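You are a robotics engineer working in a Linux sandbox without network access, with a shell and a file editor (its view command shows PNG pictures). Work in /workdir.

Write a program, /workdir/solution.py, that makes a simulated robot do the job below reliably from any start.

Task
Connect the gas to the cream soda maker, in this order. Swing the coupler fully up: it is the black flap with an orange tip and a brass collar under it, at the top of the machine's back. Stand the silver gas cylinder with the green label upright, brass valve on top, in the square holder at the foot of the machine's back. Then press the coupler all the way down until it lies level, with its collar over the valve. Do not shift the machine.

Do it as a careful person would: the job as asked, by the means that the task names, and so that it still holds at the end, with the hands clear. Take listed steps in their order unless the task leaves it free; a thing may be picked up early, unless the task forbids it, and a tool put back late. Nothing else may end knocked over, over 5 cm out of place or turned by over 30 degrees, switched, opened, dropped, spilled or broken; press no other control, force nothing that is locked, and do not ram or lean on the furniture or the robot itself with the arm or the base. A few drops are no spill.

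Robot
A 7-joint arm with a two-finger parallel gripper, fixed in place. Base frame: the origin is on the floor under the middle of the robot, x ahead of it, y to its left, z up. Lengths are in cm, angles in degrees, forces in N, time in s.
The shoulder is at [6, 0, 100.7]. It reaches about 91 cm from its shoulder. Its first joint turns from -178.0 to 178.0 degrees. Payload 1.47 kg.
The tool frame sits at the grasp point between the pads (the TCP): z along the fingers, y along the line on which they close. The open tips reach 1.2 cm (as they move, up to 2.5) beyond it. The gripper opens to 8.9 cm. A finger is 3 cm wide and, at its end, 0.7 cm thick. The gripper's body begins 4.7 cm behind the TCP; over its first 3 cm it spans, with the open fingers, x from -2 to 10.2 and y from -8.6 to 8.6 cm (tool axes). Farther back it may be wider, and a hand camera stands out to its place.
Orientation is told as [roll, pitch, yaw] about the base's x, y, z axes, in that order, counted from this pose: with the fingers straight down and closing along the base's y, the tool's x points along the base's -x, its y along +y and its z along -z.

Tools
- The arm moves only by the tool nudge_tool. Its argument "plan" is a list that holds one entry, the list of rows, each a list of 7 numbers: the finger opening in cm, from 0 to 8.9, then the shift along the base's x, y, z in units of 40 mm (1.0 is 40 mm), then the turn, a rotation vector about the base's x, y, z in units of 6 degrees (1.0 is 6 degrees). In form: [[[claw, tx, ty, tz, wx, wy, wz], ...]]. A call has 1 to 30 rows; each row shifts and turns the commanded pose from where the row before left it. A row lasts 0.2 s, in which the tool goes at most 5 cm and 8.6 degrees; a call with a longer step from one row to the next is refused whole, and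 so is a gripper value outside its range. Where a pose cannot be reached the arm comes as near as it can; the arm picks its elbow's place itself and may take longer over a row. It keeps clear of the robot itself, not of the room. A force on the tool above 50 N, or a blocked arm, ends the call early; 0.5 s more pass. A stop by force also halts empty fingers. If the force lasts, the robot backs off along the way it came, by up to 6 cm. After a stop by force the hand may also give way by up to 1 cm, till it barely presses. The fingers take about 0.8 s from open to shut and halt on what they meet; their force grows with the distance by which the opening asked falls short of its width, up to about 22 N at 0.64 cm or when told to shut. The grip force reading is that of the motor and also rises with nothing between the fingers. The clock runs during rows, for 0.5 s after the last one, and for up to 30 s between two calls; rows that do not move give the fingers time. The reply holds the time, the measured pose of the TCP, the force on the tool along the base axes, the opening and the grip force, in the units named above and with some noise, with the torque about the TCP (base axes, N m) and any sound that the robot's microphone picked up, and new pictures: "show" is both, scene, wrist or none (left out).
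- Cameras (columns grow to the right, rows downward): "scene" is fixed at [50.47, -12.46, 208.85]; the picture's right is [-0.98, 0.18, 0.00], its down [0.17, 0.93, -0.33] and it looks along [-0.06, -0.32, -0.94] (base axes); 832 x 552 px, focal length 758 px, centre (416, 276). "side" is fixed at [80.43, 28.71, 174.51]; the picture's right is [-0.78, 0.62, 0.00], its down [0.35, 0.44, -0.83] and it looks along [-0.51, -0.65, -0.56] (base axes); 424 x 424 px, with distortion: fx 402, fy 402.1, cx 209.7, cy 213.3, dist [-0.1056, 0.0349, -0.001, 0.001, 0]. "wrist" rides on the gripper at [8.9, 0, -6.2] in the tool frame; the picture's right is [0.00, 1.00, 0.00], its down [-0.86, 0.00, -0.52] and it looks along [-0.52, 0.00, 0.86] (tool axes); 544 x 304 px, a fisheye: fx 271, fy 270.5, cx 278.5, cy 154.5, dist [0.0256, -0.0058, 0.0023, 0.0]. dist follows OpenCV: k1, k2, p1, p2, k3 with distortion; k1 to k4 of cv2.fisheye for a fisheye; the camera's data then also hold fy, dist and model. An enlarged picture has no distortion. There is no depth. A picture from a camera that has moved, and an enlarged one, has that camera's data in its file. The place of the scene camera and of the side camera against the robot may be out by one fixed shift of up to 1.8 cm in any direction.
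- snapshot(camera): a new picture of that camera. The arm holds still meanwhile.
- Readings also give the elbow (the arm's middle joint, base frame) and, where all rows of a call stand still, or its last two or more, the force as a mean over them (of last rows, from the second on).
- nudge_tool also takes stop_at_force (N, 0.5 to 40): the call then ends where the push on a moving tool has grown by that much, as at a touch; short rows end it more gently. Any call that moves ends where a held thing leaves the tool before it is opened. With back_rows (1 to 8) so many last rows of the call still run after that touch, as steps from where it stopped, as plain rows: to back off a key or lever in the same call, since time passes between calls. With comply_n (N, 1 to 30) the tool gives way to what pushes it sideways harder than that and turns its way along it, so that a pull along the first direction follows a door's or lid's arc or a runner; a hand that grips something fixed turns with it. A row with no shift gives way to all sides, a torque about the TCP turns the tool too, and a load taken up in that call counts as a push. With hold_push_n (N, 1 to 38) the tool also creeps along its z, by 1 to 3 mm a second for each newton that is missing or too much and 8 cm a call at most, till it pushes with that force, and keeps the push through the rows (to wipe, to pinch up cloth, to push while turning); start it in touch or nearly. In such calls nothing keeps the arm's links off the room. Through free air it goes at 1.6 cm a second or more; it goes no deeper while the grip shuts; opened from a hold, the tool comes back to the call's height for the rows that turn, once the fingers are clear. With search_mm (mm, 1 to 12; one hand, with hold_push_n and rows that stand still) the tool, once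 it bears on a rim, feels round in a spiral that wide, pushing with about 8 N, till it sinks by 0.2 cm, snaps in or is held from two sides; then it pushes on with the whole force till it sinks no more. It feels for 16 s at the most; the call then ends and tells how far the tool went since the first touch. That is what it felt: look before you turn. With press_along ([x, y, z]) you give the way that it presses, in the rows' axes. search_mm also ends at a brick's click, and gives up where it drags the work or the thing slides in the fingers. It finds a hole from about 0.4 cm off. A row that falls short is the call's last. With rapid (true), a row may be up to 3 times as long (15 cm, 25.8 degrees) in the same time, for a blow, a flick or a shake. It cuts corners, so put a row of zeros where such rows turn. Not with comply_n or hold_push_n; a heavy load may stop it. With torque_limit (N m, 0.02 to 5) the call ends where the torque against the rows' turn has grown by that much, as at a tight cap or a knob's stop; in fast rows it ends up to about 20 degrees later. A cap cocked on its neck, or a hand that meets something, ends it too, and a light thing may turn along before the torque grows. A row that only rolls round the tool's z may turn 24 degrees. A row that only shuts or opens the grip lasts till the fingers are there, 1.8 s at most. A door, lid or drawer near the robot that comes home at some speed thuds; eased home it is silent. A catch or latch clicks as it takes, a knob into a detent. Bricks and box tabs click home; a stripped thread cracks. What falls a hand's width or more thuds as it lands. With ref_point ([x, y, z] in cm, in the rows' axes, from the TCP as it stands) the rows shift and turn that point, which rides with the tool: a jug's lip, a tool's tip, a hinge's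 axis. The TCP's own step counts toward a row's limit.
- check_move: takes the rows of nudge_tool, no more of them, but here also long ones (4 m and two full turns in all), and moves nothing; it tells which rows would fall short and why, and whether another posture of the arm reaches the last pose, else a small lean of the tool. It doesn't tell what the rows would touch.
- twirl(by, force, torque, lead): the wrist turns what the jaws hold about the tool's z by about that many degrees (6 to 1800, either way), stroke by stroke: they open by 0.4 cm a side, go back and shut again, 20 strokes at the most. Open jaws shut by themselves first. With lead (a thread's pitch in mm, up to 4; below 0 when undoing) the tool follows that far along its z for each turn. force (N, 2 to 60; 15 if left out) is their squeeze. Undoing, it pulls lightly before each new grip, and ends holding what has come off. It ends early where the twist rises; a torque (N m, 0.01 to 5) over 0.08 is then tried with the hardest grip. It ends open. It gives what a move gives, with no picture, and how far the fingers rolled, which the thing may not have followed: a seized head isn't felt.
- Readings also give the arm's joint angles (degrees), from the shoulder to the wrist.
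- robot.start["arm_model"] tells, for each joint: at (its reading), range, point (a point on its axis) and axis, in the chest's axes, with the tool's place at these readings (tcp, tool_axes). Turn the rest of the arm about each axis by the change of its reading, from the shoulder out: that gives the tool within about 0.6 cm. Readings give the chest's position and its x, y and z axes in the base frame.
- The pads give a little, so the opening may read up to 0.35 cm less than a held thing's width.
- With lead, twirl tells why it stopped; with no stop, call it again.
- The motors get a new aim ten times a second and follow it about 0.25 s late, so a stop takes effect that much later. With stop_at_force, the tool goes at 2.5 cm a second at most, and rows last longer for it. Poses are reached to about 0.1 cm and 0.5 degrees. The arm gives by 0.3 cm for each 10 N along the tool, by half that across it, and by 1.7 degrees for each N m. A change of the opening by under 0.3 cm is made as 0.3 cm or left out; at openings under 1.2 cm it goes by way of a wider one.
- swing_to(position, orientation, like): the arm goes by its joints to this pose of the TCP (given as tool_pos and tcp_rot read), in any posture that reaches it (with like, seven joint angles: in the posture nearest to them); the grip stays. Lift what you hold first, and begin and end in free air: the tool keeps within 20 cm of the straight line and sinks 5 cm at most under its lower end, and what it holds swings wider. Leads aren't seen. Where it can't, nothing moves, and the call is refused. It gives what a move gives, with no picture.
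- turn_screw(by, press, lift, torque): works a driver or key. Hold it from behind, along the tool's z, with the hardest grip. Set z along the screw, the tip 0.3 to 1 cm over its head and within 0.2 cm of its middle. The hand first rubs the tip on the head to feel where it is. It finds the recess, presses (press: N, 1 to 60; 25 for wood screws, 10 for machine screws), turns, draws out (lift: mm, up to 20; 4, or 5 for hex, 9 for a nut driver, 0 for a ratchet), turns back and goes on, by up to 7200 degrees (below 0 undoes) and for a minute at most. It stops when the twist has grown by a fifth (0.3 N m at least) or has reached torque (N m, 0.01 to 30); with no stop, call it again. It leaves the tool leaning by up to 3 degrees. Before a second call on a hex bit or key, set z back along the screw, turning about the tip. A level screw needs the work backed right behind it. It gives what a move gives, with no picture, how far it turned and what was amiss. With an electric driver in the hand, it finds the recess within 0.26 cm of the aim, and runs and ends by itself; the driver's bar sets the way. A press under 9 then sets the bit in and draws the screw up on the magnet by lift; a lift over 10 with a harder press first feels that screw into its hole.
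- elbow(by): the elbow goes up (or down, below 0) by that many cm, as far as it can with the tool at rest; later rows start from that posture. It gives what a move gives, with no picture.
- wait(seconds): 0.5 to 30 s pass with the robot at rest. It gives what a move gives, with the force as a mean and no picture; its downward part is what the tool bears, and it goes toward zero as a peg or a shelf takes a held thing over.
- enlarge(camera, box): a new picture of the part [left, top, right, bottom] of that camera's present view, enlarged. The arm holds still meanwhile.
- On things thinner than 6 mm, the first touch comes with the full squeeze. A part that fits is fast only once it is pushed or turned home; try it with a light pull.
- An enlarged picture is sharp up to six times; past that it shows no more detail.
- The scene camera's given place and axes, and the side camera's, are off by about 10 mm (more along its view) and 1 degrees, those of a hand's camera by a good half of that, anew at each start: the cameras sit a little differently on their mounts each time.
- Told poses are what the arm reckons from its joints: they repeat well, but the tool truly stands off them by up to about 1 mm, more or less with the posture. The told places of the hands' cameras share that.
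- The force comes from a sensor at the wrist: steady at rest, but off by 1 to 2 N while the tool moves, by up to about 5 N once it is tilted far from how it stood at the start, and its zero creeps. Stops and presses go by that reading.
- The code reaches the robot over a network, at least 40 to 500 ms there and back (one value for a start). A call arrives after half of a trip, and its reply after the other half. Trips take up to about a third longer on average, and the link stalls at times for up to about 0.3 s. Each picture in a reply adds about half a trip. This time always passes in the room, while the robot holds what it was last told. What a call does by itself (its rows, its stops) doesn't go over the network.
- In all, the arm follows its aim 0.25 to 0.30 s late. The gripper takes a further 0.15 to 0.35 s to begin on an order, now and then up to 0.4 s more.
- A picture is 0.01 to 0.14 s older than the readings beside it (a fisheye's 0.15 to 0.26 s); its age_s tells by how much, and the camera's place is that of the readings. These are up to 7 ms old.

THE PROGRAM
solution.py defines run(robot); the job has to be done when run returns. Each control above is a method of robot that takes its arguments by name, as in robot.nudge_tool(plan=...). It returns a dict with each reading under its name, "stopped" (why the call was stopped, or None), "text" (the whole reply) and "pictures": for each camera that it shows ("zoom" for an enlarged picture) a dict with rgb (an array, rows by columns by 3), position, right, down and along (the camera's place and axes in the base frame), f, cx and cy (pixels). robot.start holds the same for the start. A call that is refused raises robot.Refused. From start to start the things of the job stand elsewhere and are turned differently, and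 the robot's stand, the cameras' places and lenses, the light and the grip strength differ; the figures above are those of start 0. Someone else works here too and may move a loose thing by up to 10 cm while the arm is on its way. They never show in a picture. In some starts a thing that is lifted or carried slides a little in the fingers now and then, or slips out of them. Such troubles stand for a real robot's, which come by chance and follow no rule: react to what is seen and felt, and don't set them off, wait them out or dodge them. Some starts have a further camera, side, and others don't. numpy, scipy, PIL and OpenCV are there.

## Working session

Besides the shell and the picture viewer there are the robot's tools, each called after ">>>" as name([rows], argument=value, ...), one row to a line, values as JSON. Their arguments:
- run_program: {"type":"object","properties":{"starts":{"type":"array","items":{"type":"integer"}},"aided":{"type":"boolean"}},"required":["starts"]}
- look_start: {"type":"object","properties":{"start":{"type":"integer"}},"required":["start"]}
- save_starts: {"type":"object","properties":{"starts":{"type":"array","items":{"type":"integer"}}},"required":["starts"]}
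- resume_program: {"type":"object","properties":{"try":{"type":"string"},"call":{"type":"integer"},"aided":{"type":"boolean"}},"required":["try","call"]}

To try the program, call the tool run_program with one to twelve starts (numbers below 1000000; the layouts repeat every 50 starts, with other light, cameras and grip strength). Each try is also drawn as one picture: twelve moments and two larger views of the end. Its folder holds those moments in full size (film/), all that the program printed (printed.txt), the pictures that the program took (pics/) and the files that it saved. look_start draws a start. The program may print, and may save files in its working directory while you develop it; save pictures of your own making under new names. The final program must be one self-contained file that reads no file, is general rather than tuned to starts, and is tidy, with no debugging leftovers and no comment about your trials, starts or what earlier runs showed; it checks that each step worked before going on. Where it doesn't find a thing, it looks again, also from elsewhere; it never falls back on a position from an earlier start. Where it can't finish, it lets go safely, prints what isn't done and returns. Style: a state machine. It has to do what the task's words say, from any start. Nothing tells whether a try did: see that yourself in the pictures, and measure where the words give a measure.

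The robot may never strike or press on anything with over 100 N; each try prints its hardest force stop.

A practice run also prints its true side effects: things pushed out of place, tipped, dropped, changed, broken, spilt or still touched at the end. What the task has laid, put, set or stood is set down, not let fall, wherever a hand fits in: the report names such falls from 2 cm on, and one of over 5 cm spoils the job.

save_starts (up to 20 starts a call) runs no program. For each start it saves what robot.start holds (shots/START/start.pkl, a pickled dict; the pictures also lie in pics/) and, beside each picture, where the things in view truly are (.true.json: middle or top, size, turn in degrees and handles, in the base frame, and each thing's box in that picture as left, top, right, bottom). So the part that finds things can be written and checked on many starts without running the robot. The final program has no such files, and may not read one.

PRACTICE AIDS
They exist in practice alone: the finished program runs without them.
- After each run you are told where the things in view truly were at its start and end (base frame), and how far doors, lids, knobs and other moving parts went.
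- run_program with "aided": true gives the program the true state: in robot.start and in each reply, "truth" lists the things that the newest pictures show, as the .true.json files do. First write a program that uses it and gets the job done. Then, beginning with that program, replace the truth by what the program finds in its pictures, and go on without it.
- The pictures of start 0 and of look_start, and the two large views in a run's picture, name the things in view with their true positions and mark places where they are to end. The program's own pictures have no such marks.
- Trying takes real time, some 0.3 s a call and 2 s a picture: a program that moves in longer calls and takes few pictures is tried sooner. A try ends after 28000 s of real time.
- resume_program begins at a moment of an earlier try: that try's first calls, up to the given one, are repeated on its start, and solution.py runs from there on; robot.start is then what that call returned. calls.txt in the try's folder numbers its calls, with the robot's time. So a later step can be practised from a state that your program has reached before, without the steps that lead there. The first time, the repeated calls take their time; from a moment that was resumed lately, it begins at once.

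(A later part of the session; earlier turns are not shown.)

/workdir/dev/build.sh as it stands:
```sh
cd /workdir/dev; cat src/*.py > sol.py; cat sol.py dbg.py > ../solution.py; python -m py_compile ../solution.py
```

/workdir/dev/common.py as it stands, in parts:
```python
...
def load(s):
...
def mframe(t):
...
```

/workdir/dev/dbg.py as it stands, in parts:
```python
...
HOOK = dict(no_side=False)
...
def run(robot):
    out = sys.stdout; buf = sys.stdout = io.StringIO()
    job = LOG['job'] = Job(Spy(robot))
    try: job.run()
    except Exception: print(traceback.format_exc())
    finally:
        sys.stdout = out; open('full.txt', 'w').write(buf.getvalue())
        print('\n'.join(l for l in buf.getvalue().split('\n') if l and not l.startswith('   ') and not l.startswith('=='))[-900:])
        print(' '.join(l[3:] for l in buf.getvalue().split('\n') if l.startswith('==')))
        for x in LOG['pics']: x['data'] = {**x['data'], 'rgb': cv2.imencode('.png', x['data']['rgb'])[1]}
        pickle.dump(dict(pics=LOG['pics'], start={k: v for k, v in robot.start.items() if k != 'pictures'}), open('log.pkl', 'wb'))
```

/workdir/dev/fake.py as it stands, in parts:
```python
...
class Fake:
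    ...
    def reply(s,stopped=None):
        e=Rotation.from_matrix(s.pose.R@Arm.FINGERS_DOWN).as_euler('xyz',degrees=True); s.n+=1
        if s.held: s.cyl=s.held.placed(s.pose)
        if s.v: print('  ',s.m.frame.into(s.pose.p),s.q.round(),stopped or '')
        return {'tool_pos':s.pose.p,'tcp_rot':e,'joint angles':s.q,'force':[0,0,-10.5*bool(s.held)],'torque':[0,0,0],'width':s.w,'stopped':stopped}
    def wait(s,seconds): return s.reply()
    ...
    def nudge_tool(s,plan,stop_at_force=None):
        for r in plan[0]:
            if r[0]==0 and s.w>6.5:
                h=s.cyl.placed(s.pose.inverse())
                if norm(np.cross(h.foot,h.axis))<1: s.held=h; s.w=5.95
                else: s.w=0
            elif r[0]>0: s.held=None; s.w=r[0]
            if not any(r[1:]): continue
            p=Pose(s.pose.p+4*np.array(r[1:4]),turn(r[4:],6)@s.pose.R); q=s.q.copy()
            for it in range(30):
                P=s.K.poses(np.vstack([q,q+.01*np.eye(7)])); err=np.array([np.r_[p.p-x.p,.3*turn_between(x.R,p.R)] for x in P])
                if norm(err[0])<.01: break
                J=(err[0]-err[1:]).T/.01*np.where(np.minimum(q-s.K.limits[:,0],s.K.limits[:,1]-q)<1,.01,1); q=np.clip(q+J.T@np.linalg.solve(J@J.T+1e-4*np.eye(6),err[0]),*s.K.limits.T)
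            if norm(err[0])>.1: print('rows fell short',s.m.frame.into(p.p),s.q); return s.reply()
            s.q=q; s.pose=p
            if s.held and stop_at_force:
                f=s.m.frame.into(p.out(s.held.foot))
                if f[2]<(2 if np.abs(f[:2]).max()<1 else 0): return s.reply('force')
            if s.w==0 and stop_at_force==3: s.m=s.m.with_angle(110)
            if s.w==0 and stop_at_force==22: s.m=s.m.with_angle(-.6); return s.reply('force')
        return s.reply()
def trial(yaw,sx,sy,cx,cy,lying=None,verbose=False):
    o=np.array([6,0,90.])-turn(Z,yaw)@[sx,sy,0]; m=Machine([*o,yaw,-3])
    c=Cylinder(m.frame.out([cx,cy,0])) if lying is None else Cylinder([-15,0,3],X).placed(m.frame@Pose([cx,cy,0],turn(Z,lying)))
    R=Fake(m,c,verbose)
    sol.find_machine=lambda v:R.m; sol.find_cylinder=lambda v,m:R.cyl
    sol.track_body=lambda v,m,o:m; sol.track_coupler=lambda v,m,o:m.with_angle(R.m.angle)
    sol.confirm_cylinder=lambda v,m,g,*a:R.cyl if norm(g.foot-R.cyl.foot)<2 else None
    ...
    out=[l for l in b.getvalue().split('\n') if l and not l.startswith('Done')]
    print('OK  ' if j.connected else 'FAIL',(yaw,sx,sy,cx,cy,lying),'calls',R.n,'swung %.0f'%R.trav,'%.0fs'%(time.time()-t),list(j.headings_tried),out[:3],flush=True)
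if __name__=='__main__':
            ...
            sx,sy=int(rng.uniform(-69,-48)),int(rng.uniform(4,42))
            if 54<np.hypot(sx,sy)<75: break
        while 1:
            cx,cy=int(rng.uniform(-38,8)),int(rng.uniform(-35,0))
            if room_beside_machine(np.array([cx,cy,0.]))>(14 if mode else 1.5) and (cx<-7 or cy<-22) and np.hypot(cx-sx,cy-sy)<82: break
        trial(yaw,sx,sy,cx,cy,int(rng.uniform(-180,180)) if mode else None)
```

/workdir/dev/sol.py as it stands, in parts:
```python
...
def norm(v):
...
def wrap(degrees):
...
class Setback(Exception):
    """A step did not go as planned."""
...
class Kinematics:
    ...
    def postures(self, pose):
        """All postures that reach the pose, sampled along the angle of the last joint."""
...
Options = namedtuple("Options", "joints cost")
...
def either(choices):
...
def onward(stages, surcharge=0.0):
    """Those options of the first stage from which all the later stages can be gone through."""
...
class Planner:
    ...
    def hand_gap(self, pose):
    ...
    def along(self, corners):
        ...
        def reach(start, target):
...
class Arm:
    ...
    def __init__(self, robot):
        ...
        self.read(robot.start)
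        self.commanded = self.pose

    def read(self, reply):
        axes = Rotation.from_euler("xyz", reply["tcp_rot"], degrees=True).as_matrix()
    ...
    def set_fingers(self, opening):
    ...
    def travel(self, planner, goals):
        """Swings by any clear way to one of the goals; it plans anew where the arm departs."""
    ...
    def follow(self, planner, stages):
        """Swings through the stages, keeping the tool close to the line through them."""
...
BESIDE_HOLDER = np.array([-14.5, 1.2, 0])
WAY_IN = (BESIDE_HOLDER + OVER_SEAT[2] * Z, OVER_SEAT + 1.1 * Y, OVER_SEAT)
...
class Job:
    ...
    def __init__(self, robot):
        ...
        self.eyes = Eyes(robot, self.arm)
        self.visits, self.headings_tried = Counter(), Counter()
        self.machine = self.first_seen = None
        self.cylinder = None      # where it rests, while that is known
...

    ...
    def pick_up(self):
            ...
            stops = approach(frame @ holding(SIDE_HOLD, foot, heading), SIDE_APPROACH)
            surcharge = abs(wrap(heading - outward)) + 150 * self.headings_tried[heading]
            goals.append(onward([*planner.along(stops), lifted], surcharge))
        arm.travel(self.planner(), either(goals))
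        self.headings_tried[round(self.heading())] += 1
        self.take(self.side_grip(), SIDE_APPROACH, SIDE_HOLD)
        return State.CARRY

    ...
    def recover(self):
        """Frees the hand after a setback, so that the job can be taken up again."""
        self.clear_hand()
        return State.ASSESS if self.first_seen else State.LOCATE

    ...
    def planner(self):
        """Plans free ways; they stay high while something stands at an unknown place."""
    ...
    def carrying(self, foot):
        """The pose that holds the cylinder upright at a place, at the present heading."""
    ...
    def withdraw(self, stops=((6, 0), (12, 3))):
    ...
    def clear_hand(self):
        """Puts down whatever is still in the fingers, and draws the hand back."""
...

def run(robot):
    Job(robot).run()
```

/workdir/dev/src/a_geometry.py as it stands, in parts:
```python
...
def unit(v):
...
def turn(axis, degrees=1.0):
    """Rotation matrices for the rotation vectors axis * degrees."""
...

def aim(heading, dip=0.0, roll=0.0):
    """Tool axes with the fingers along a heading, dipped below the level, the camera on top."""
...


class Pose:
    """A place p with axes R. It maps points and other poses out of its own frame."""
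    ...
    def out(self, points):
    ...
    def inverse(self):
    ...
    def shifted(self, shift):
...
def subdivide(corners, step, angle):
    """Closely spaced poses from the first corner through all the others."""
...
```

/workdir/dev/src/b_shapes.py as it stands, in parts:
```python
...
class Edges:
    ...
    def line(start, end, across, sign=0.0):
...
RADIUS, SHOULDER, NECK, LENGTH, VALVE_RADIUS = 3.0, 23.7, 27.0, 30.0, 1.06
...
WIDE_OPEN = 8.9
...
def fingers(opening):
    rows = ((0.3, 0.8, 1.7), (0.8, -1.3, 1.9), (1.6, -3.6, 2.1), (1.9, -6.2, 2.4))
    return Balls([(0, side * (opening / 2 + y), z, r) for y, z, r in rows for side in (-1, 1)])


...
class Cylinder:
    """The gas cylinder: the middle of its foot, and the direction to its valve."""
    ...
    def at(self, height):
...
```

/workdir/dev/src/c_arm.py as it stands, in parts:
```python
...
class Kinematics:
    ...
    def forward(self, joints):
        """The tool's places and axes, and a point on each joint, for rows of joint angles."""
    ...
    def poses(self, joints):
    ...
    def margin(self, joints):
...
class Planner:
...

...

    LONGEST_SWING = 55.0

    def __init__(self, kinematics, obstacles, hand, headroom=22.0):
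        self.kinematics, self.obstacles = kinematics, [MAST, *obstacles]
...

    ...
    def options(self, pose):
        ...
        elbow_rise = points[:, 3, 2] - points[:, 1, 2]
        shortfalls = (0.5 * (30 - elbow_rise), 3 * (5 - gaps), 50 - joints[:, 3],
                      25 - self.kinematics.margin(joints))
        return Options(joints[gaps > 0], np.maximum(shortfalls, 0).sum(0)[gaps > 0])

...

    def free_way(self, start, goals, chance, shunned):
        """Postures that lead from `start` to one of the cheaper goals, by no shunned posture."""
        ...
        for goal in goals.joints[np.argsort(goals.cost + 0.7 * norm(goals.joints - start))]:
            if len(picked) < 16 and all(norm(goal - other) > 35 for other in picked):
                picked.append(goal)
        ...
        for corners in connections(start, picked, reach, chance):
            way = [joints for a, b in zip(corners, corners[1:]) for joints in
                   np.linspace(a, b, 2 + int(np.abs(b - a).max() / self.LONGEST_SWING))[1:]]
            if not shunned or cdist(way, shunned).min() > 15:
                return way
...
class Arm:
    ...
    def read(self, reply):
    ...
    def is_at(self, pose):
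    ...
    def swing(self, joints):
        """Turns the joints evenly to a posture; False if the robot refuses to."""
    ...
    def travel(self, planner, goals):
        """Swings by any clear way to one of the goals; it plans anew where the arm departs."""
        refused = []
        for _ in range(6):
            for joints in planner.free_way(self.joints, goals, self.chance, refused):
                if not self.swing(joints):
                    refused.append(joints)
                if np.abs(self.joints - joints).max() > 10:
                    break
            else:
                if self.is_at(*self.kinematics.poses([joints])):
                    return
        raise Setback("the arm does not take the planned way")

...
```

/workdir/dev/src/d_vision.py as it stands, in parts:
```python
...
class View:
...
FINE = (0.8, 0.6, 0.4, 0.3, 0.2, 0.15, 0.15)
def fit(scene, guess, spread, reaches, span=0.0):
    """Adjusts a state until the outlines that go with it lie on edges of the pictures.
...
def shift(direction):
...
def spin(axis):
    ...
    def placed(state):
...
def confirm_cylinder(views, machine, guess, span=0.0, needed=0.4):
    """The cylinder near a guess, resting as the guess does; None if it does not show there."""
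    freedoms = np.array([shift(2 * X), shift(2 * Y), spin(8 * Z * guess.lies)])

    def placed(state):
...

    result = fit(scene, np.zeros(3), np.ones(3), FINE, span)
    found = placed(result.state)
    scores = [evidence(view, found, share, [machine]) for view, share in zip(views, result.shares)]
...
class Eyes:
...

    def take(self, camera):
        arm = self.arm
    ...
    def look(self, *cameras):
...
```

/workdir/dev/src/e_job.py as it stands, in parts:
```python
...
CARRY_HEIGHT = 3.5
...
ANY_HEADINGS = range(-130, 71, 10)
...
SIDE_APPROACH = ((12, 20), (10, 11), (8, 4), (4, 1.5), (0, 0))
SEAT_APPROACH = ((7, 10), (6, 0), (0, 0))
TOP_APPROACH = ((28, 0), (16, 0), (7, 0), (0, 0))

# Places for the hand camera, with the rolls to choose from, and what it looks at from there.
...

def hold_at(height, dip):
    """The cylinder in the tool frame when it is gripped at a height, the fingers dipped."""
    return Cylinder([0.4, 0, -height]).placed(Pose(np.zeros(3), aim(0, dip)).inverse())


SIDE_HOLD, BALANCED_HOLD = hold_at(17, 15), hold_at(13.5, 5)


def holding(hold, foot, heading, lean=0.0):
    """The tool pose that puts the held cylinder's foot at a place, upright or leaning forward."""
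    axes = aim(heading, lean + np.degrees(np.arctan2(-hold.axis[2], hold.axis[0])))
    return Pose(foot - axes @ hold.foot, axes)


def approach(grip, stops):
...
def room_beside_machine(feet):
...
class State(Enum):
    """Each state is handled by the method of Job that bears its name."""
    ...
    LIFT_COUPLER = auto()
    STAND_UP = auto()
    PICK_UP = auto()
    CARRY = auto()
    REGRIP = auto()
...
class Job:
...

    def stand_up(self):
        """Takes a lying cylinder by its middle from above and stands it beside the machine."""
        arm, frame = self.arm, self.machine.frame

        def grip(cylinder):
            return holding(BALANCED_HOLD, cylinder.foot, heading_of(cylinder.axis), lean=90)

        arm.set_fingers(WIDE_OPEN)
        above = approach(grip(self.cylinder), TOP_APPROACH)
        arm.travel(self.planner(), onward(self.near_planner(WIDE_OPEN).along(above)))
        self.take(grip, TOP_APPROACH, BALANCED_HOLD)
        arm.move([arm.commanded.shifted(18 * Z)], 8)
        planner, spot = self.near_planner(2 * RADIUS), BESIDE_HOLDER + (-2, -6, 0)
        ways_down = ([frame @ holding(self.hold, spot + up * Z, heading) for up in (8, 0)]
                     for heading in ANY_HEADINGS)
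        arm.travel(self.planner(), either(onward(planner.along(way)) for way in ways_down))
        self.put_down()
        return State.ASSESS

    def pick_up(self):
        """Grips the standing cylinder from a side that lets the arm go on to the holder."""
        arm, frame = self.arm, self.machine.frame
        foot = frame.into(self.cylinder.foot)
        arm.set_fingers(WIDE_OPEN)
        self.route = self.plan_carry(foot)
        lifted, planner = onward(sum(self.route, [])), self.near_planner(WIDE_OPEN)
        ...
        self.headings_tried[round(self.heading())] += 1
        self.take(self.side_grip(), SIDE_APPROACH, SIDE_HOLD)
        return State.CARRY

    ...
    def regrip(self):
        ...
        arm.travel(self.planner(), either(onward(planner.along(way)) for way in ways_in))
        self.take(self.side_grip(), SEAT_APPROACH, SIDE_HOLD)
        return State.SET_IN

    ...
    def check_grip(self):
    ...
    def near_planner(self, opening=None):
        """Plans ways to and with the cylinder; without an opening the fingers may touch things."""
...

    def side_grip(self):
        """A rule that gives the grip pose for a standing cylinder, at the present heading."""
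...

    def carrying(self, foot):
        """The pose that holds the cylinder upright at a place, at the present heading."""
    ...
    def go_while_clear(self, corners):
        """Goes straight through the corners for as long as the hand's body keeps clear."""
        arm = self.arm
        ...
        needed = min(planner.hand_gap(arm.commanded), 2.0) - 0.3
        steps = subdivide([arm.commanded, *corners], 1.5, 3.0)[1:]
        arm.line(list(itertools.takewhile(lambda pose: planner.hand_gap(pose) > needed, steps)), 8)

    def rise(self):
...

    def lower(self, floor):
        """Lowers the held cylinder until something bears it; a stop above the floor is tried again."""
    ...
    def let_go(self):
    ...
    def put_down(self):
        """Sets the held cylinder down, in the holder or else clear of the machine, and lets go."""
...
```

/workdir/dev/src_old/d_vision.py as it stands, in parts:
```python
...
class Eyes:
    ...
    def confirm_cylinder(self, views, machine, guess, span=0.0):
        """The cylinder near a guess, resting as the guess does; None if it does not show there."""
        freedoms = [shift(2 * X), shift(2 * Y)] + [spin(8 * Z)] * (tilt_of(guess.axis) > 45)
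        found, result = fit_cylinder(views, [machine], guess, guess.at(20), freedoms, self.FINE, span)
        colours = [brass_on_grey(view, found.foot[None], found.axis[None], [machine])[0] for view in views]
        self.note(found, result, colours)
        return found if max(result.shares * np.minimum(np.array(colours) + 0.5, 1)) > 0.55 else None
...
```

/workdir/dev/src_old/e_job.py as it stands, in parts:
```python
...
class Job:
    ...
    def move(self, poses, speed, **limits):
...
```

```bash
cd /workdir/dev; cat >> sw5.py <<'E'
print()
i=np.flatnonzero((f['ez']<22.5)|(f['sw']>70)|(O>15))
im=np.full((700,1400,3),255,'u1')
for k in range(len(O)):
    c=(0,0,255) if O[k]>15 else (0,160,255) if O[k]>7 else (0,140,0)
    cv2.circle(im,(int(f['sw'][k]*3.8),int(690-f['ez'][k]*22)),3,c,-1)
    cv2.circle(im,(int(700+f['j2'][k]*8),int(690-f['j3'][k]*3.8)),3,c,-1)
for z in range(0,31,5): cv2.putText(im,str(z),(0,690-z*22),0,.5,0)
for s in range(0,181,30): cv2.putText(im,str(s),(int(s*3.8),695),0,.5,0); cv2.putText(im,str(s),(700,690-int(s*3.8)),0,.5,0)
for s in range(0,81,10): cv2.putText(im,str(s),(700+s*8,695),0,.5,0)
cv2.imwrite('a.png',im)
E
python sw5.py >/dev/null
```

```text
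(no output)
```

View /workdir/dev/a.png

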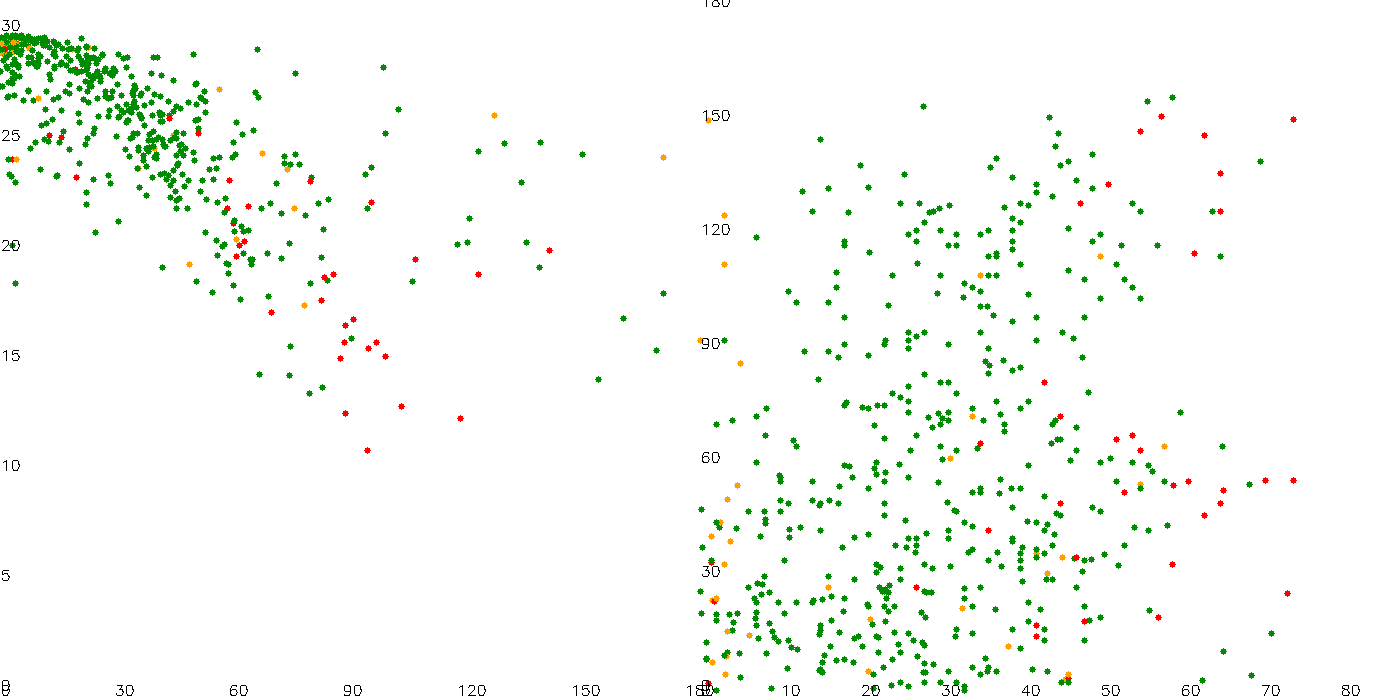

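```bash
cd /workdir/dev; cat > ed.py <<'E'
class Ed:
    def __init__(s,p): s.p='/workdir/dev/'+p; s.s=open(s.p).read()
    def __enter__(s): return s.rep
    def rep(s,a,b):
        assert s.s.count(a)==1,(s.s.count(a),a)
        s.s=s.s.replace(a,b)
    def __exit__(s,t,*a):
        if t is None: open(s.p,'w').write(s.s)
E
python - <<'E'
from ed import Ed
with Ed('src/c_arm.py') as rep:
    rep('''    LONGEST_SWING = 55.0

''','')
    rep('''        shortfalls = (0.5 * (30 - elbow_rise), 3 * (5 - gaps), 50 - joints[:, 3],
                      25 - self.kinematics.margin(joints))''','''        shortfalls = (0.5 * (30 - elbow_rise), 4 * (24 - elbow_rise), 3 * (5 - gaps),
                      50 - joints[:, 3], 25 - self.kinematics.margin(joints))''')
    rep('''            way = [joints for a, b in zip(corners, corners[1:]) for joints in
                   np.linspace(a, b, 2 + int(np.abs(b - a).max() / self.LONGEST_SWING))[1:]]
''','''            way = [joints for a, b in zip(corners, corners[1:]) for joints in self.swings(a, b)]
''')
    rep('''    def free_way(self''','''    def swings(self, start, end):
        """An even turn of the joints, cut into swings that each keep the tool fairly straight."""
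        places = self.kinematics.forward(np.linspace(start, end, 15))[0]
        bulge = cdist(places, np.linspace(places[0], places[-1], 30)).min(1).max()
        sag = places[[0, -1], 2].min() - places[:, 2].min()
        if bulge < 14 and sag < 3.5 and np.abs(end - start).max() < 130:
            return [end]
        middle = (start + end) / 2
        return self.swings(start, middle) + self.swings(middle, end)

    def free_way(self''')
    rep('''        refused = []
        for _ in range(6):
            for joints in planner.free_way(self.joints, goals, self.chance, refused):
                if not self.swing(joints):
                    refused.append(joints)
                if np.abs(self.joints - joints).max() > 10:
                    break
            else:
                if self.is_at(*self.kinematics.poses([joints])):
                    return
''','''        missed = []
        for _ in range(6):
            for joints in planner.free_way(self.joints, goals, self.chance, missed):
                if not self.swing(joints) or np.abs(self.joints - joints).max() > 12:
                    missed.append(joints)
                    break
            else:
                return
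''')
    rep('''            if len(picked) < 16 and all(norm(goal - other) > 35 for other in picked):''','''            if len(picked) < 16 and all(norm(goal - other) > 35 for other in picked + shunned):''')
E
sh build.sh; export OMP_NUM_THREADS=1; (python fake.py 1 8 > f1.txt &  python fake.py 2 8 > f2.txt; wait); cat f1.txt f2.txt
```

```text
OK   (65, -60, 35, -19, -15, None) calls 44 swung 720 9s [-90] []
OK   (65, -57, 16, -1, -24, None) calls 45 swung 707 9s [-10] []
OK   (-25, -66, 19, -28, -25, None) calls 40 swung 517 12s [-100] []
OK   (65, -53, 14, -15, 0, None) calls 40 swung 651 6s [-90] []
OK   (110, -53, 24, -25, -29, None) calls 46 swung 754 7s [-110] []
OK   (110, -66, 27, -13, -18, None) calls 42 swung 587 5s [-50] []
OK   (20, -55, 36, -10, -25, None) calls 42 swung 523 11s [-40] []
OK   (-25, -51, 23, -14, -8, None) calls 39 swung 563 9s [-80] []
OK   (110, -62, 34, -33, -13, None) calls 45 swung 832 7s [-100] []
OK   (20, -53, 11, -35, -25, None) calls 43 swung 553 11s [-130] []
OK   (20, -57, 9, -18, -11, None) calls 40 swung 606 8s [-80] []
OK   (110, -60, 28, -19, -28, None) calls 42 swung 766 7s [-70] []
OK   (20, -58, 37, -33, -27, None) calls 41 swung 595 13s [-80] []
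OK   (20, -50, 29, -19, -16, None) calls 40 swung 558 11s [-100] []
OK   (110, -50, 27, -13, -27, None) calls 43 swung 698 6s [-70] []
OK   (65, -66, 5, -20, 0, None) calls 39 swung 522 5s [-80] []
```

```bash
cd /workdir/dev; python - <<'E'
from ed import Ed
with Ed('src/a_geometry.py') as rep:
    rep('''def aim(heading''','''def basis(first, toward):
    """Axes that begin with a direction; the second one is as near to `toward` as it can be."""
    third = unit(np.cross(first, toward))
    return np.column_stack([first, np.cross(third, first), third])


def aim(heading''')
with Ed('src/b_shapes.py') as rep:
    rep('''    rows = ((0.3, 0.8, 1.7), (0.8, -1.3, 1.9), (1.6, -3.6, 2.1), (1.9, -6.2, 2.4))
''','''    tip = 0.8 - 1.3 * (opening / WIDE_OPEN) ** 2
    rows = ((0.3, tip, 1.7), (0.8, -1.5, 1.9), (1.6, -3.6, 2.1), (1.9, -6.2, 2.4))
''')
with Ed('src/d_vision.py') as rep:
    rep('''    freedoms = np.array([shift(2 * X), shift(2 * Y), spin(8 * Z * guess.lies)])
''','''    freedoms = [shift(2 * X), shift(2 * Y)]
    if guess.lies:
        freedoms += [spin(8 * Z), shift(0.7 * Z), spin(3 * np.cross(Z, guess.axis))]
''')
    rep('''    result = fit(scene, np.zeros(3), np.ones(3), FINE, span)
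''','''    result = fit(scene, np.zeros(len(freedoms)), np.ones(len(freedoms)), FINE, span)
''')
with Ed('src/e_job.py') as rep:
    rep('''TOP_APPROACH = ((28, 0), (16, 0), (7, 0), (0, 0))
''','''TOP_APPROACH = ((9, 0), (5.5, 0), (0, 0))

# For a cylinder that has fallen over: the way it is dragged, and places to stand it on.
DRAG = np.array([-11, 0, 0])
STANDING_PLACES = np.array([(-17, -5, 0), (-23, -12, 0)])
''')
    rep('''def hold_at(height, dip):
    """The cylinder in the tool frame when it is gripped at a height, the fingers dipped."""
    return Cylinder([0.4, 0, -height]).placed(Pose(np.zeros(3), aim(0, dip)).inverse())


SIDE_HOLD, BALANCED_HOLD = hold_at(17, 15), hold_at(13.5, 5)


def holding(hold, foot, heading, lean=0.0):
    """The tool pose that puts the held cylinder's foot at a place, upright or leaning forward."""
    axes = aim(heading, lean + np.degrees(np.arctan2(-hold.axis[2], hold.axis[0])))
    return Pose(foot - axes @ hold.foot, axes)
''','''def hold_at(height, dip, roll=0.0):
    """The cylinder in the tool frame when it is gripped at a height, the fingers dipped."""
    return Cylinder([0.4, 0, -height]).placed(Pose(np.zeros(3), aim(0, dip, roll)).inverse())


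SIDE_HOLD = hold_at(17, 15)
BALANCED_HOLDS = [hold_at(13.5, dip, roll) for dip, roll in ((5, 0), (5, 180), (20, 180))]
DRAGGING_HOLDS = [hold_at(height, dip, roll) for height in (4, 9, 13.5, 18, 21)
                  for dip, roll in ((0, 0), (-20, 0), (0, 180), (20, 180))]


def gripping(hold, cylinder, direction):
    """The tool pose that has the cylinder in a hold, with the fingers coming along a direction."""
    axes = basis(cylinder.axis, direction) @ basis(hold.axis, Z).T
    return Pose(cylinder.foot - axes @ hold.foot, axes)


def holding(hold, foot, heading):
    """The tool pose that holds the cylinder upright with its foot at a place."""
    return gripping(hold, Cylinder(foot), turn(Z, heading) @ X)
''')
    rep('''    STAND_UP = auto()
''','''    STAND_UP = auto()
    DRAG_OUT = auto()
''')
    a=open('src/e_job.py').read(); i=a.index('    def stand_up'); j=a.index('    def pick_up')
    rep(a[i:j],'''    def stand_up(self):
        """Takes a lying cylinder by its middle from above and stands it beside the machine."""
        arm, frame = self.arm, self.machine.frame
        if not self.take_lying(BALANCED_HOLDS, 8 * Z):
            return State.DRAG_OUT
        self.lift(8)
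        planner = self.near_planner(2 * RADIUS)
        ways_down = ([frame @ holding(self.hold, place + up * Z, heading) for up in (8, 0)]
                     for place in STANDING_PLACES for heading in ANY_HEADINGS)
        arm.travel(self.planner(), either(onward(planner.along(way)) for way in ways_down))
        self.put_down()
        return State.ASSESS

    def drag_out(self):
        """Drags a lying cylinder into the open by any part of it that the hand can get at."""
        arm, drag = self.arm, self.machine.frame.R @ DRAG
        if not self.take_lying(DRAGGING_HOLDS, drag):
            raise Setback("the hand cannot get at the fallen cylinder")
        arm.move([arm.commanded.shifted(0.6 * Z)], 3)
        arm.line([arm.commanded.shifted(drag)], 2.5, stop_at_force=9)
        arm.line([arm.commanded.shifted(-3 * Z)], 1.5, stop_at_force=3)
        self.let_go()
        return State.ASSESS

''')
    rep('''        self.take(self.side_grip(), SIDE_APPROACH, SIDE_HOLD)
''','''        self.take(SIDE_HOLD, SIDE_APPROACH)
        self.lift(CARRY_HEIGHT)
''')
    rep('''        self.take(self.side_grip(), SEAT_APPROACH, SIDE_HOLD)
''','''        self.take(SIDE_HOLD, SEAT_APPROACH)
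        self.lift(1.5)
''')
    i=a.index('    def side_grip'); j=a.index('    def carrying')
    rep(a[i:j],'')
    i=a.index('    def take(self'); j=a.index('    def lower(')
    rep(a[i:j],'''    def take(self, hold, stops):
        """Closes in on the cylinder, looking anew at each stop, and grips it."""
        arm = self.arm
        for stop, needed in zip(stops[1:], (0.4, 0.55, 0.55, 0.55)):
            views = self.eyes.look("wrist")
            self.cylinder = confirm_cylinder(views, self.machine, self.cylinder, 1.0, needed)
            if self.cylinder is None:
                raise Setback("the cylinder is no longer where it was")
            arm.move(approach(gripping(hold, self.cylinder, arm.commanded.R[:, 2]), [stop]), 5)
        self.cylinder, self.hold = None, hold
        arm.set_fingers(0)
        self.check_grip()

    def take_lying(self, holds, next_shift):
        """Grips the lying cylinder in one of the holds; False if the arm can take none of them."""
        arm, cylinder, planner = self.arm, self.cylinder, self.near_planner(WIDE_OPEN)
        ways, goals = [], []
        for hold, roll in itertools.product(holds, (0, -12, 12)):
            grip = gripping(hold, cylinder, turn(cylinder.axis, roll) @ -Z)
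            stops = approach(grip, TOP_APPROACH)
            ways.append((hold, stops[0]))
            goals.append(onward(planner.along([*stops, grip.shifted(next_shift)]), 3 * abs(roll)))
        if len(either(goals).cost) == 0:
            return False
        arm.set_fingers(WIDE_OPEN)
        arm.travel(self.planner(), either(goals))
        self.take(next(hold for hold, above in ways if arm.is_at(above)), TOP_APPROACH)
        return True

    def lift(self, height):
        arm = self.arm
        unloaded = arm.force[2]
        arm.move([arm.commanded.shifted(height * Z)], 5)
        self.check_grip()
        if unloaded - arm.force[2] < 4:
            raise Setback("the cylinder did not come up with the hand")

''')
    rep('''        """Goes straight through the corners for as long as the hand's body keeps clear."""''','''        """Goes straight through the corners while the hand's body is clear and in easy reach."""''')
    rep('''        steps = subdivide([arm.commanded, *corners], 1.5, 3.0)[1:]
        arm.line(list(itertools.takewhile(lambda pose: planner.hand_gap(pose) > needed, steps)), 8)
''','''
        def clear(pose):
            elbow_bends = arm.kinematics.postures(pose)[:, 3]
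            return planner.hand_gap(pose) > needed and np.any(elbow_bends > 30)

        steps = subdivide([arm.commanded, *corners], 1.5, 3.0)[1:]
        arm.line(list(itertools.takewhile(clear, steps)), 8)
''')
E
python - <<'E'
from ed import Ed
with Ed('fake.py') as rep:
    rep('''                if f[2]<(2 if''','''                if s.held.placed(p).lies:
                    if f[2]<2.9: return s.reply('force')
                elif f[2]<(2 if''')
    rep('''            if room_beside_machine(np.array([cx,cy,0.]))>(14 if mode else 1.5) and (cx<-7 or cy<-22) and np.hypot(cx-sx,cy-sy)<82: break
        trial(yaw,sx,sy,cx,cy,int(rng.uniform(-180,180)) if mode else None)''','''            if room_beside_machine(np.array([cx,cy,0.]))>1.5 and (cx<-7 or cy<-22) and np.hypot(cx-sx,cy-sy)<82: break
        h=None
        while mode:
            h=int(rng.uniform(-180,180)); cx,cy=(np.array([-14.5,1.2])+rng.uniform(15,22)*(turn(Z,h)@X)[:2]+rng.normal(0,5,2)).astype(int).tolist()
            P=np.array([cx,cy,0])+np.linspace(-15,12,10)[:,None]*(turn(Z,h)@X)
            if room_beside_machine(P).min()>0 and cx>-38: break
        trial(yaw,sx,sy,cx,cy,h)''')
    rep("list(j.headings_tried),out[:3]","list(j.headings_tried),j.visits[State.DRAG_OUT]*'D',out[:2]")
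E
sh build.sh; export OMP_NUM_THREADS=1; (python fake.py 1 15 l > f1.txt 2>&1 &  python fake.py 2 15 l > f2.txt 2>&1; wait); cat f1.txt f2.txt | cut -c1-250
```

```text
FAIL (65, -60, 35, -31, -6, -170) calls 45 swung 299 1s []  ['Setback in STAND_UP: the cylinder did not come up with the hand', 'Setback in RECOVER: nothing bears the cylinder']
FAIL (65, -52, 15, -13, 20, 80) calls 66 swung 320 3s []  ['Setback in STAND_UP: the cylinder did not come up with the hand', 'Setback in STAND_UP: the cylinder did not come up with the hand']
FAIL (20, -58, 8, -9, 23, 65) calls 66 swung 329 3s []  ['Setback in STAND_UP: the cylinder did not come up with the hand', 'Setback in STAND_UP: the cylinder did not come up with the hand']
FAIL (110, -64, 7, -7, 17, 52) calls 51 swung 604 3s []  ['rows fell short [-6.5 -8.8 47.9] [ 74.5  44.6 -40.8  -1.2 -90.6 -66.7 148.9]', 'Setback in STAND_UP: the cylinder did not come up with the hand']
FAIL (65, -55, 34, -33, 9, 150) calls 45 swung 278 1s []  ['Setback in STAND_UP: the cylinder did not come up with the hand', 'Setback in RECOVER: nothing bears the cylinder']
FAIL (20, -63, 33, -36, -6, -157) calls 45 swung 235 1s []  ['Setback in STAND_UP: the cylinder did not come up with the hand', 'Setback in RECOVER: nothing bears the cylinder']
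FAIL (110, -54, 10, -24, -17, -85) calls 66 swung 390 3s []  ['Setback in STAND_UP: the cylinder did not come up with the hand', 'Setback in STAND_UP: the cylinder did not come up with the hand']
FAIL (20, -61, 31, -31, -1, 178) calls 45 swung 257 1s []  ['Setback in STAND_UP: the cylinder did not come up with the hand', 'Setback in RECOVER: nothing bears the cylinder']
FAIL (110, -52, 30, -37, 21, 122) calls 46 swung 393 1s []  ['Setback in STAND_UP: the cylinder did not come up with the hand', 'Setback in RECOVER: nothing bears the cylinder']
FAIL (20, -61, 8, -18, 17, 98) calls 66 swung 319 4s []  ['Setback in STAND_UP: the cylinder did not come up with the hand', 'Setback in STAND_UP: the cylinder did not come up with the hand']
FAIL (20, -54, 23, -18, -11, -103) calls 66 swung 353 3s []  ['Setback in STAND_UP: the cylinder did not come up with the hand', 'Setback in STAND_UP: the cylinder did not come up with the hand']
FAIL (110, -62, 33, -34, 0, 167) calls 46 swung 401 2s []  ['Setback in STAND_UP: the cylinder did not come up with the hand', 'Setback in RECOVER: nothing bears the cylinder']
FAIL (110, -53, 11, -34, 16, 122) calls 31 swung 381 16s [] DDDDD ['Setback in DRAG_OUT: the hand cannot get at the fallen cylinder', 'Setback in DRAG_OUT: the hand cannot get at the fallen cylinder']
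FAIL (-25, -54, 23, -31, 24, 145) calls 47 swung 341 2s []  ['Setback in STAND_UP: the cylinder did not come up with the hand', 'Setback in RECOVER: nothing bears the cylinder']
FAIL (20, -56, 34, -10, 16, 83) calls 66 swung 335 4s []  ['Setback in STAND_UP: the cylinder did not come up with the hand', 'Setback in STAND_UP: the cylinder did not come up with the hand']
FAIL (110, -62, 34, -8, 18, 82) calls 68 swung 590 3s []  ['Setback in STAND_UP: the cylinder did not come up with the hand', 'Setback in STAND_UP: the cylinder did not come up with the hand']
FAIL (20, -55, 25, -6, 19, 60) calls 66 swung 336 3s []  ['Setback in STAND_UP: the cylinder did not come up with the hand', 'Setback in STAND_UP: the cylinder did not come up with the hand']
FAIL (110, -60, 11, -35, 18, 140) calls 31 swung 410 7s [] DDDDD ['Setback in DRAG_OUT: the hand cannot get at the fallen cylinder', 'Setback in DRAG_OUT: the hand cannot get at the fallen cylinder']
FAIL (110, -59, 30, -15, -15, -107) calls 49 swung 503 2s []  ['Setback in STAND_UP: the cylinder did not come up with the hand', 'Setback in RECOVER: nothing bears the cylinder']
FAIL (65, -60, 23, -18, 28, 120) calls 65 swung 315 3s []  ['Setback in STAND_UP: the cylinder did not come up with the hand', 'Setback in STAND_UP: the cylinder did not come up with the hand']
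FAIL (110, -52, 19, -31, -16, -114) calls 66 swung 367 3s []  ['Setback in STAND_UP: the cylinder did not come up with the hand', 'Setback in STAND_UP: the cylinder did not come up with the hand']
FAIL (110, -66, 21, -33, 6, 153) calls 45 swung 300 2s []  ['Setback in STAND_UP: the cylinder did not come up with the hand', 'Setback in RECOVER: nothing bears the cylinder']
FAIL (110, -66, 6, -27, -16, -126) calls 39 swung 617 5s []  ['rows fell short [-1.8 -6.6 47.2] [  92.9   35.3  -34.9   26.8 -102.8  -56.9  135.2]', 'Setback in LIFT_COUPLER: the hand was held up (it fell short)']
FAIL (20, -63, 38, -21, 21, 97) calls 65 swung 388 3s []  ['Setback in STAND_UP: the cylinder did not come up with the hand', 'Setback in STAND_UP: the cylinder did not come up with the hand']
FAIL (110, -54, 38, 0, 11, 21) calls 71 swung 653 5s [] D ['Setback in STAND_UP: the cylinder did not come up with the hand', 'Setback in STAND_UP: the cylinder did not come up with the hand']
FAIL (65, -66, 4, -31, 12, 159) calls 45 swung 260 2s []  ['Setback in STAND_UP: the cylinder did not come up with the hand', 'Setback in RECOVER: nothing bears the cylinder']
FAIL (20, -54, 7, 0, 18, 45) calls 66 swung 407 4s []  ['Setback in STAND_UP: the cylinder did not come up with the hand', 'Setback in STAND_UP: the cylinder did not come up with the hand']
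FAIL (110, -60, 25, -29, -9, -124) calls 49 swung 458 2s []  ['Setback in STAND_UP: the cylinder did not come up with the hand', 'Setback in RECOVER: nothing bears the cylinder']
FAIL (-25, -49, 32, -25, -17, -109) calls 46 swung 281 2s []  ['Setback in STAND_UP: the cylinder did not come up with the hand', 'Setback in RECOVER: nothing bears the cylinder']
FAIL (110, -52, 31, -9, 21, 77) calls 66 swung 389 4s []  ['Setback in STAND_UP: the cylinder did not come up with the hand', 'Setback in STAND_UP: the cylinder did not come up with the hand']
```

```bash
cd /workdir/dev; python - <<'E'
from ed import Ed
with Ed('fake.py') as rep:
    rep("-10.5*bool(s.held)","-10.5*bool(s.held and abs(s.pose.p[2]-s.z0)>.3)")
    rep("s.held=h; s.w=5.95","s.held=h; s.w=5.95; s.z0=s.pose.p[2]")
    rep("if 54<np.hypot(sx,sy)<75: break","if 54<np.hypot(sx,sy)<75 and (yaw<100 or sx<-57): break")
E
python - <<'E'
from common import *
import collections
r=collections.defaultdict(list)
for s in range(30):
    d,t=load(s); o,M,yaw=mframe(t); r[yaw].append(((np.array([6,0,0])-o)@M)[:2].round().astype(int).tolist())
for k,v in r.items(): print(k,v)
E
export OMP_NUM_THREADS=1; (python fake.py 1 15 l > f1.txt 2>&1 &  python fake.py 2 15 l > f2.txt 2>&1; wait); cat f1.txt f2.txt | cut -c1-220
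```

```text
-25.0 [[-65, 10], [-62, 4], [-57, 18], [-58, 29], [-61, 20], [-62, 4], [-58, 29], [-48, 42], [-55, 23], [-58, 13], [-58, 29]]
20.0 [[-55, 18], [-60, 20], [-51, 28], [-58, 25], [-65, 6], [-55, 18], [-61, 15], [-58, 9]]
65.0 [[-58, 15], [-61, 21], [-55, 24], [-61, 5], [-53, 13], [-61, 5]]
110.0 [[-58, 13], [-62, 30], [-69, 27], [-62, 30], [-56, 33]]
OK   (65, -60, 35, -31, -6, -170) calls 49 swung 696 10s [-100]  []
OK   (65, -52, 15, -13, 20, 80) calls 54 swung 756 10s [-90]  []
OK   (20, -58, 8, -9, 23, 65) calls 52 swung 845 10s [-70]  []
OK   (110, -64, 7, -7, 17, 52) calls 69 swung 1385 8s [0]  ['rows fell short [-6.5 -8.8 47.9] [ 74.5  44.6 -40.8  -1.2 -90.6 -66.7 148.9]']
OK   (65, -55, 34, -33, 9, 150) calls 50 swung 705 11s [-80]  []
OK   (20, -63, 33, -36, -6, -157) calls 51 swung 678 11s [-90]  []
OK   (110, -60, 4, -29, -18, -141) calls 57 swung 1033 7s [-110]  []
OK   (20, -55, 20, -31, -1, 178) calls 51 swung 781 12s [-90]  []
OK   (110, -66, 18, -23, -17, -106) calls 56 swung 1015 8s [-90]  []
OK   (20, -56, 40, -24, -14, -132) calls 51 swung 836 12s [-100]  []
OK   (110, -62, 36, -19, -22, -107) calls 64 swung 1196 9s [-70] D []
FAIL (110, -60, 23, -37, 7, 169) calls 43 swung 388 4s []  ['rows fell short [-1.8 -7.8 47.1] [175.   -9.1 -85.2  94.3  35.8   6.4 -45.3]', 'rows fell short [-1.8 -7.8 47.1] [175.   -9.1 -85.2  94.3  35.8   6.4 -45.3]']
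OK   (110, -62, 41, -10, 16, 83) calls 55 swung 1168 8s [-70]  []
OK   (20, -63, 6, -27, -19, -112) calls 55 swung 760 10s [-90]  []
OK   (-25, -65, 23, -15, -17, -80) calls 50 swung 623 11s [-100]  []
OK   (110, -62, 34, -8, 18, 82) calls 56 swung 1022 8s [-70]  []
OK   (20, -55, 25, -6, 19, 60) calls 54 swung 814 15s [-110]  []
FAIL (110, -60, 11, -35, 18, 140) calls 31 swung 410 8s [] DDDDD ['Setback in DRAG_OUT: the hand cannot get at the fallen cylinder', 'Setback in DRAG_OUT: the hand cannot get at the fallen cylinder']
OK   (110, -59, 30, -15, -15, -107) calls 60 swung 1076 8s [-90]  []
OK   (65, -60, 23, -18, 28, 120) calls 48 swung 749 9s [-90]  []
OK   (110, -64, 10, -22, -14, -139) calls 57 swung 895 7s [-100]  []
OK   (20, -58, 27, -12, 19, 90) calls 53 swung 870 12s [-100]  []
OK   (65, -54, 25, -33, 6, 153) calls 55 swung 823 10s [-100]  []
OK   (65, -59, 16, -22, -24, -104) calls 51 swung 738 9s [-90]  []
OK   (-25, -63, 38, -21, 21, 97) calls 51 swung 851 10s [-90]  []
OK   (-25, -50, 36, -2, 16, 43) calls 53 swung 769 11s [-90]  []
OK   (110, -66, 4, -31, 12, 159) calls 60 swung 1055 7s [-100]  []
OK   (20, -67, 21, -13, 21, 85) calls 50 swung 704 13s [-90]  []
OK   (110, -60, 15, -24, 19, 118) calls 55 swung 872 8s [-120]  []
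OK   (110, -67, 32, -33, 10, 170) calls 53 swung 880 7s [-80]  []
```

```bash
cd /workdir/dev; python - <<'E'
from ed import Ed
with Ed('src/c_arm.py') as rep:
    rep('''        self.commanded = self.pose

    def read''','''        self.commanded, self.set_out_from = self.pose, self.joints
        self.unlucky = []         # postures from which a step went wrong

    def read''')
    rep('''        missed = []
''','''        surcharge = sum(100 * (norm(goals.joints - joints) < 50) for joints in self.unlucky)
        goals, missed = Options(goals.joints, goals.cost + surcharge), []
''')
    rep('''            else:
                return
''','''            else:
                self.set_out_from = self.joints
                return
''')
with Ed('src/e_job.py') as rep:
    rep('''        self.visits, self.headings_tried = Counter(), Counter()
''','''        self.visits = Counter()
''')
    rep('''            surcharge = abs(wrap(heading - outward)) + 150 * self.headings_tried[heading]
            goals.append(onward([*planner.along(stops), lifted], surcharge))
''','''            goals.append(onward([*planner.along(stops), lifted], abs(wrap(heading - outward))))
''')
    rep('''        self.headings_tried[round(self.heading())] += 1
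''','')
    rep('''        self.clear_hand()
        return State.ASSESS if''','''        self.arm.unlucky.append(self.arm.set_out_from)
        self.clear_hand()
        return State.ASSESS if''')
with Ed('fake.py') as rep:
    rep("list(j.headings_tried),","")
with Ed('dbg.py') as rep:
    rep('''def run(robot):
''','''def _hooks(job):
    import zlib
    rng = np.random.default_rng(zlib.crc32(str(job.arm.joints.round()).encode()) + HOOK.get('seed', 0))
    a = job.arm
    if HOOK.get('drop'):
        # test only: let the cylinder fall once, somewhere on the way up or in
        def carry():
            del job.carry
            low, rising = job.route
            a.follow(job.planner(), [*low, onward(rising)]); a.follow(job.planner(), rising[1:])
            kind = HOOK['drop'] if HOOK['drop'] is not True else rng.choice(['topple', 'rim', 'in'])
            if kind == 'topple':
                a.move([job.carrying(BESIDE_HOLDER + 2.0 * Z)], 6)
                way = job.machine.frame.R @ turn(Z, rng.uniform(60, 290)) @ X
                foot = a.commanded.out(job.hold.foot)
                a.line([Pose(foot, turn(np.cross(Z, way), 17)) @ Pose(-foot) @ a.commanded], 6)
                a.set_fingers(WIDE_OPEN); job.withdraw(((8, 0),))
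            else:
                a.move([job.carrying(WAY_IN[1] + ((rng.uniform(-10, -3), 0, 0) if kind == 'rim' else (0, -1, 0)))], 6)
                a.set_fingers(7.0); a.set_fingers(0)
            print('HOOK dropped', kind)
            raise Setback('test drop')
        job.carry = carry
    if HOOK.get('aim_off') is not None: job.aim_off = turn(Z, rng.uniform(0, 360)) @ X * HOOK['aim_off']
def run(robot):
''')
    rep("    try: job.run()","    _hooks(job)\n    try: job.run()")
E
cat > build.sh <<'E'
#!/bin/sh
cd /workdir/dev; cat src/*.py > sol.py; cat sol.py dbg.py > ../solution.py; [ -n "$1" ] && echo "HOOK.update($1)" >> ../solution.py; python -c "import ast;ast.parse(open('/workdir/solution.py').read())"
E
sh build.sh "drop='topple'"; export OMP_NUM_THREADS=1; python -c "
from fake import *
trial(110, -60, 23, -37, 7, 169); trial(110, -66, 6, -27, -16); trial(110,-63,6,-26,-8); trial(110,-62,8,-37,-3)" | cut -c1-300
```

```text
FAIL (110, -60, 23, -37, 7, 169) calls 43 swung 388 4s  ['rows fell short [-1.8 -7.8 47.1] [175.   -9.1 -85.2  94.3  35.8   6.4 -45.3]', 'rows fell short [-1.8 -7.8 47.1] [175.   -9.1 -85.2  94.3  35.8   6.4 -45.3]']
OK   (110, -66, 6, -27, -16, None) calls 51 swung 945 7s  []
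FAIL (110, -63, 6, -26, -8, None) calls 53 swung 787 25s  ['rows fell short [-22.2   2.4  35.3] [  86.5   58.4  104.2   83.  -167.8  177.8   70.7]', 'Setback in PICK_UP: the hand was held up (it fell short)']
FAIL (110, -62, 8, -37, -3, None) calls 28 swung 274 22s  ["Setback in PICK_UP: the place is out of the arm's reach", "Setback in PICK_UP: the place is out of the arm's reach"]
```

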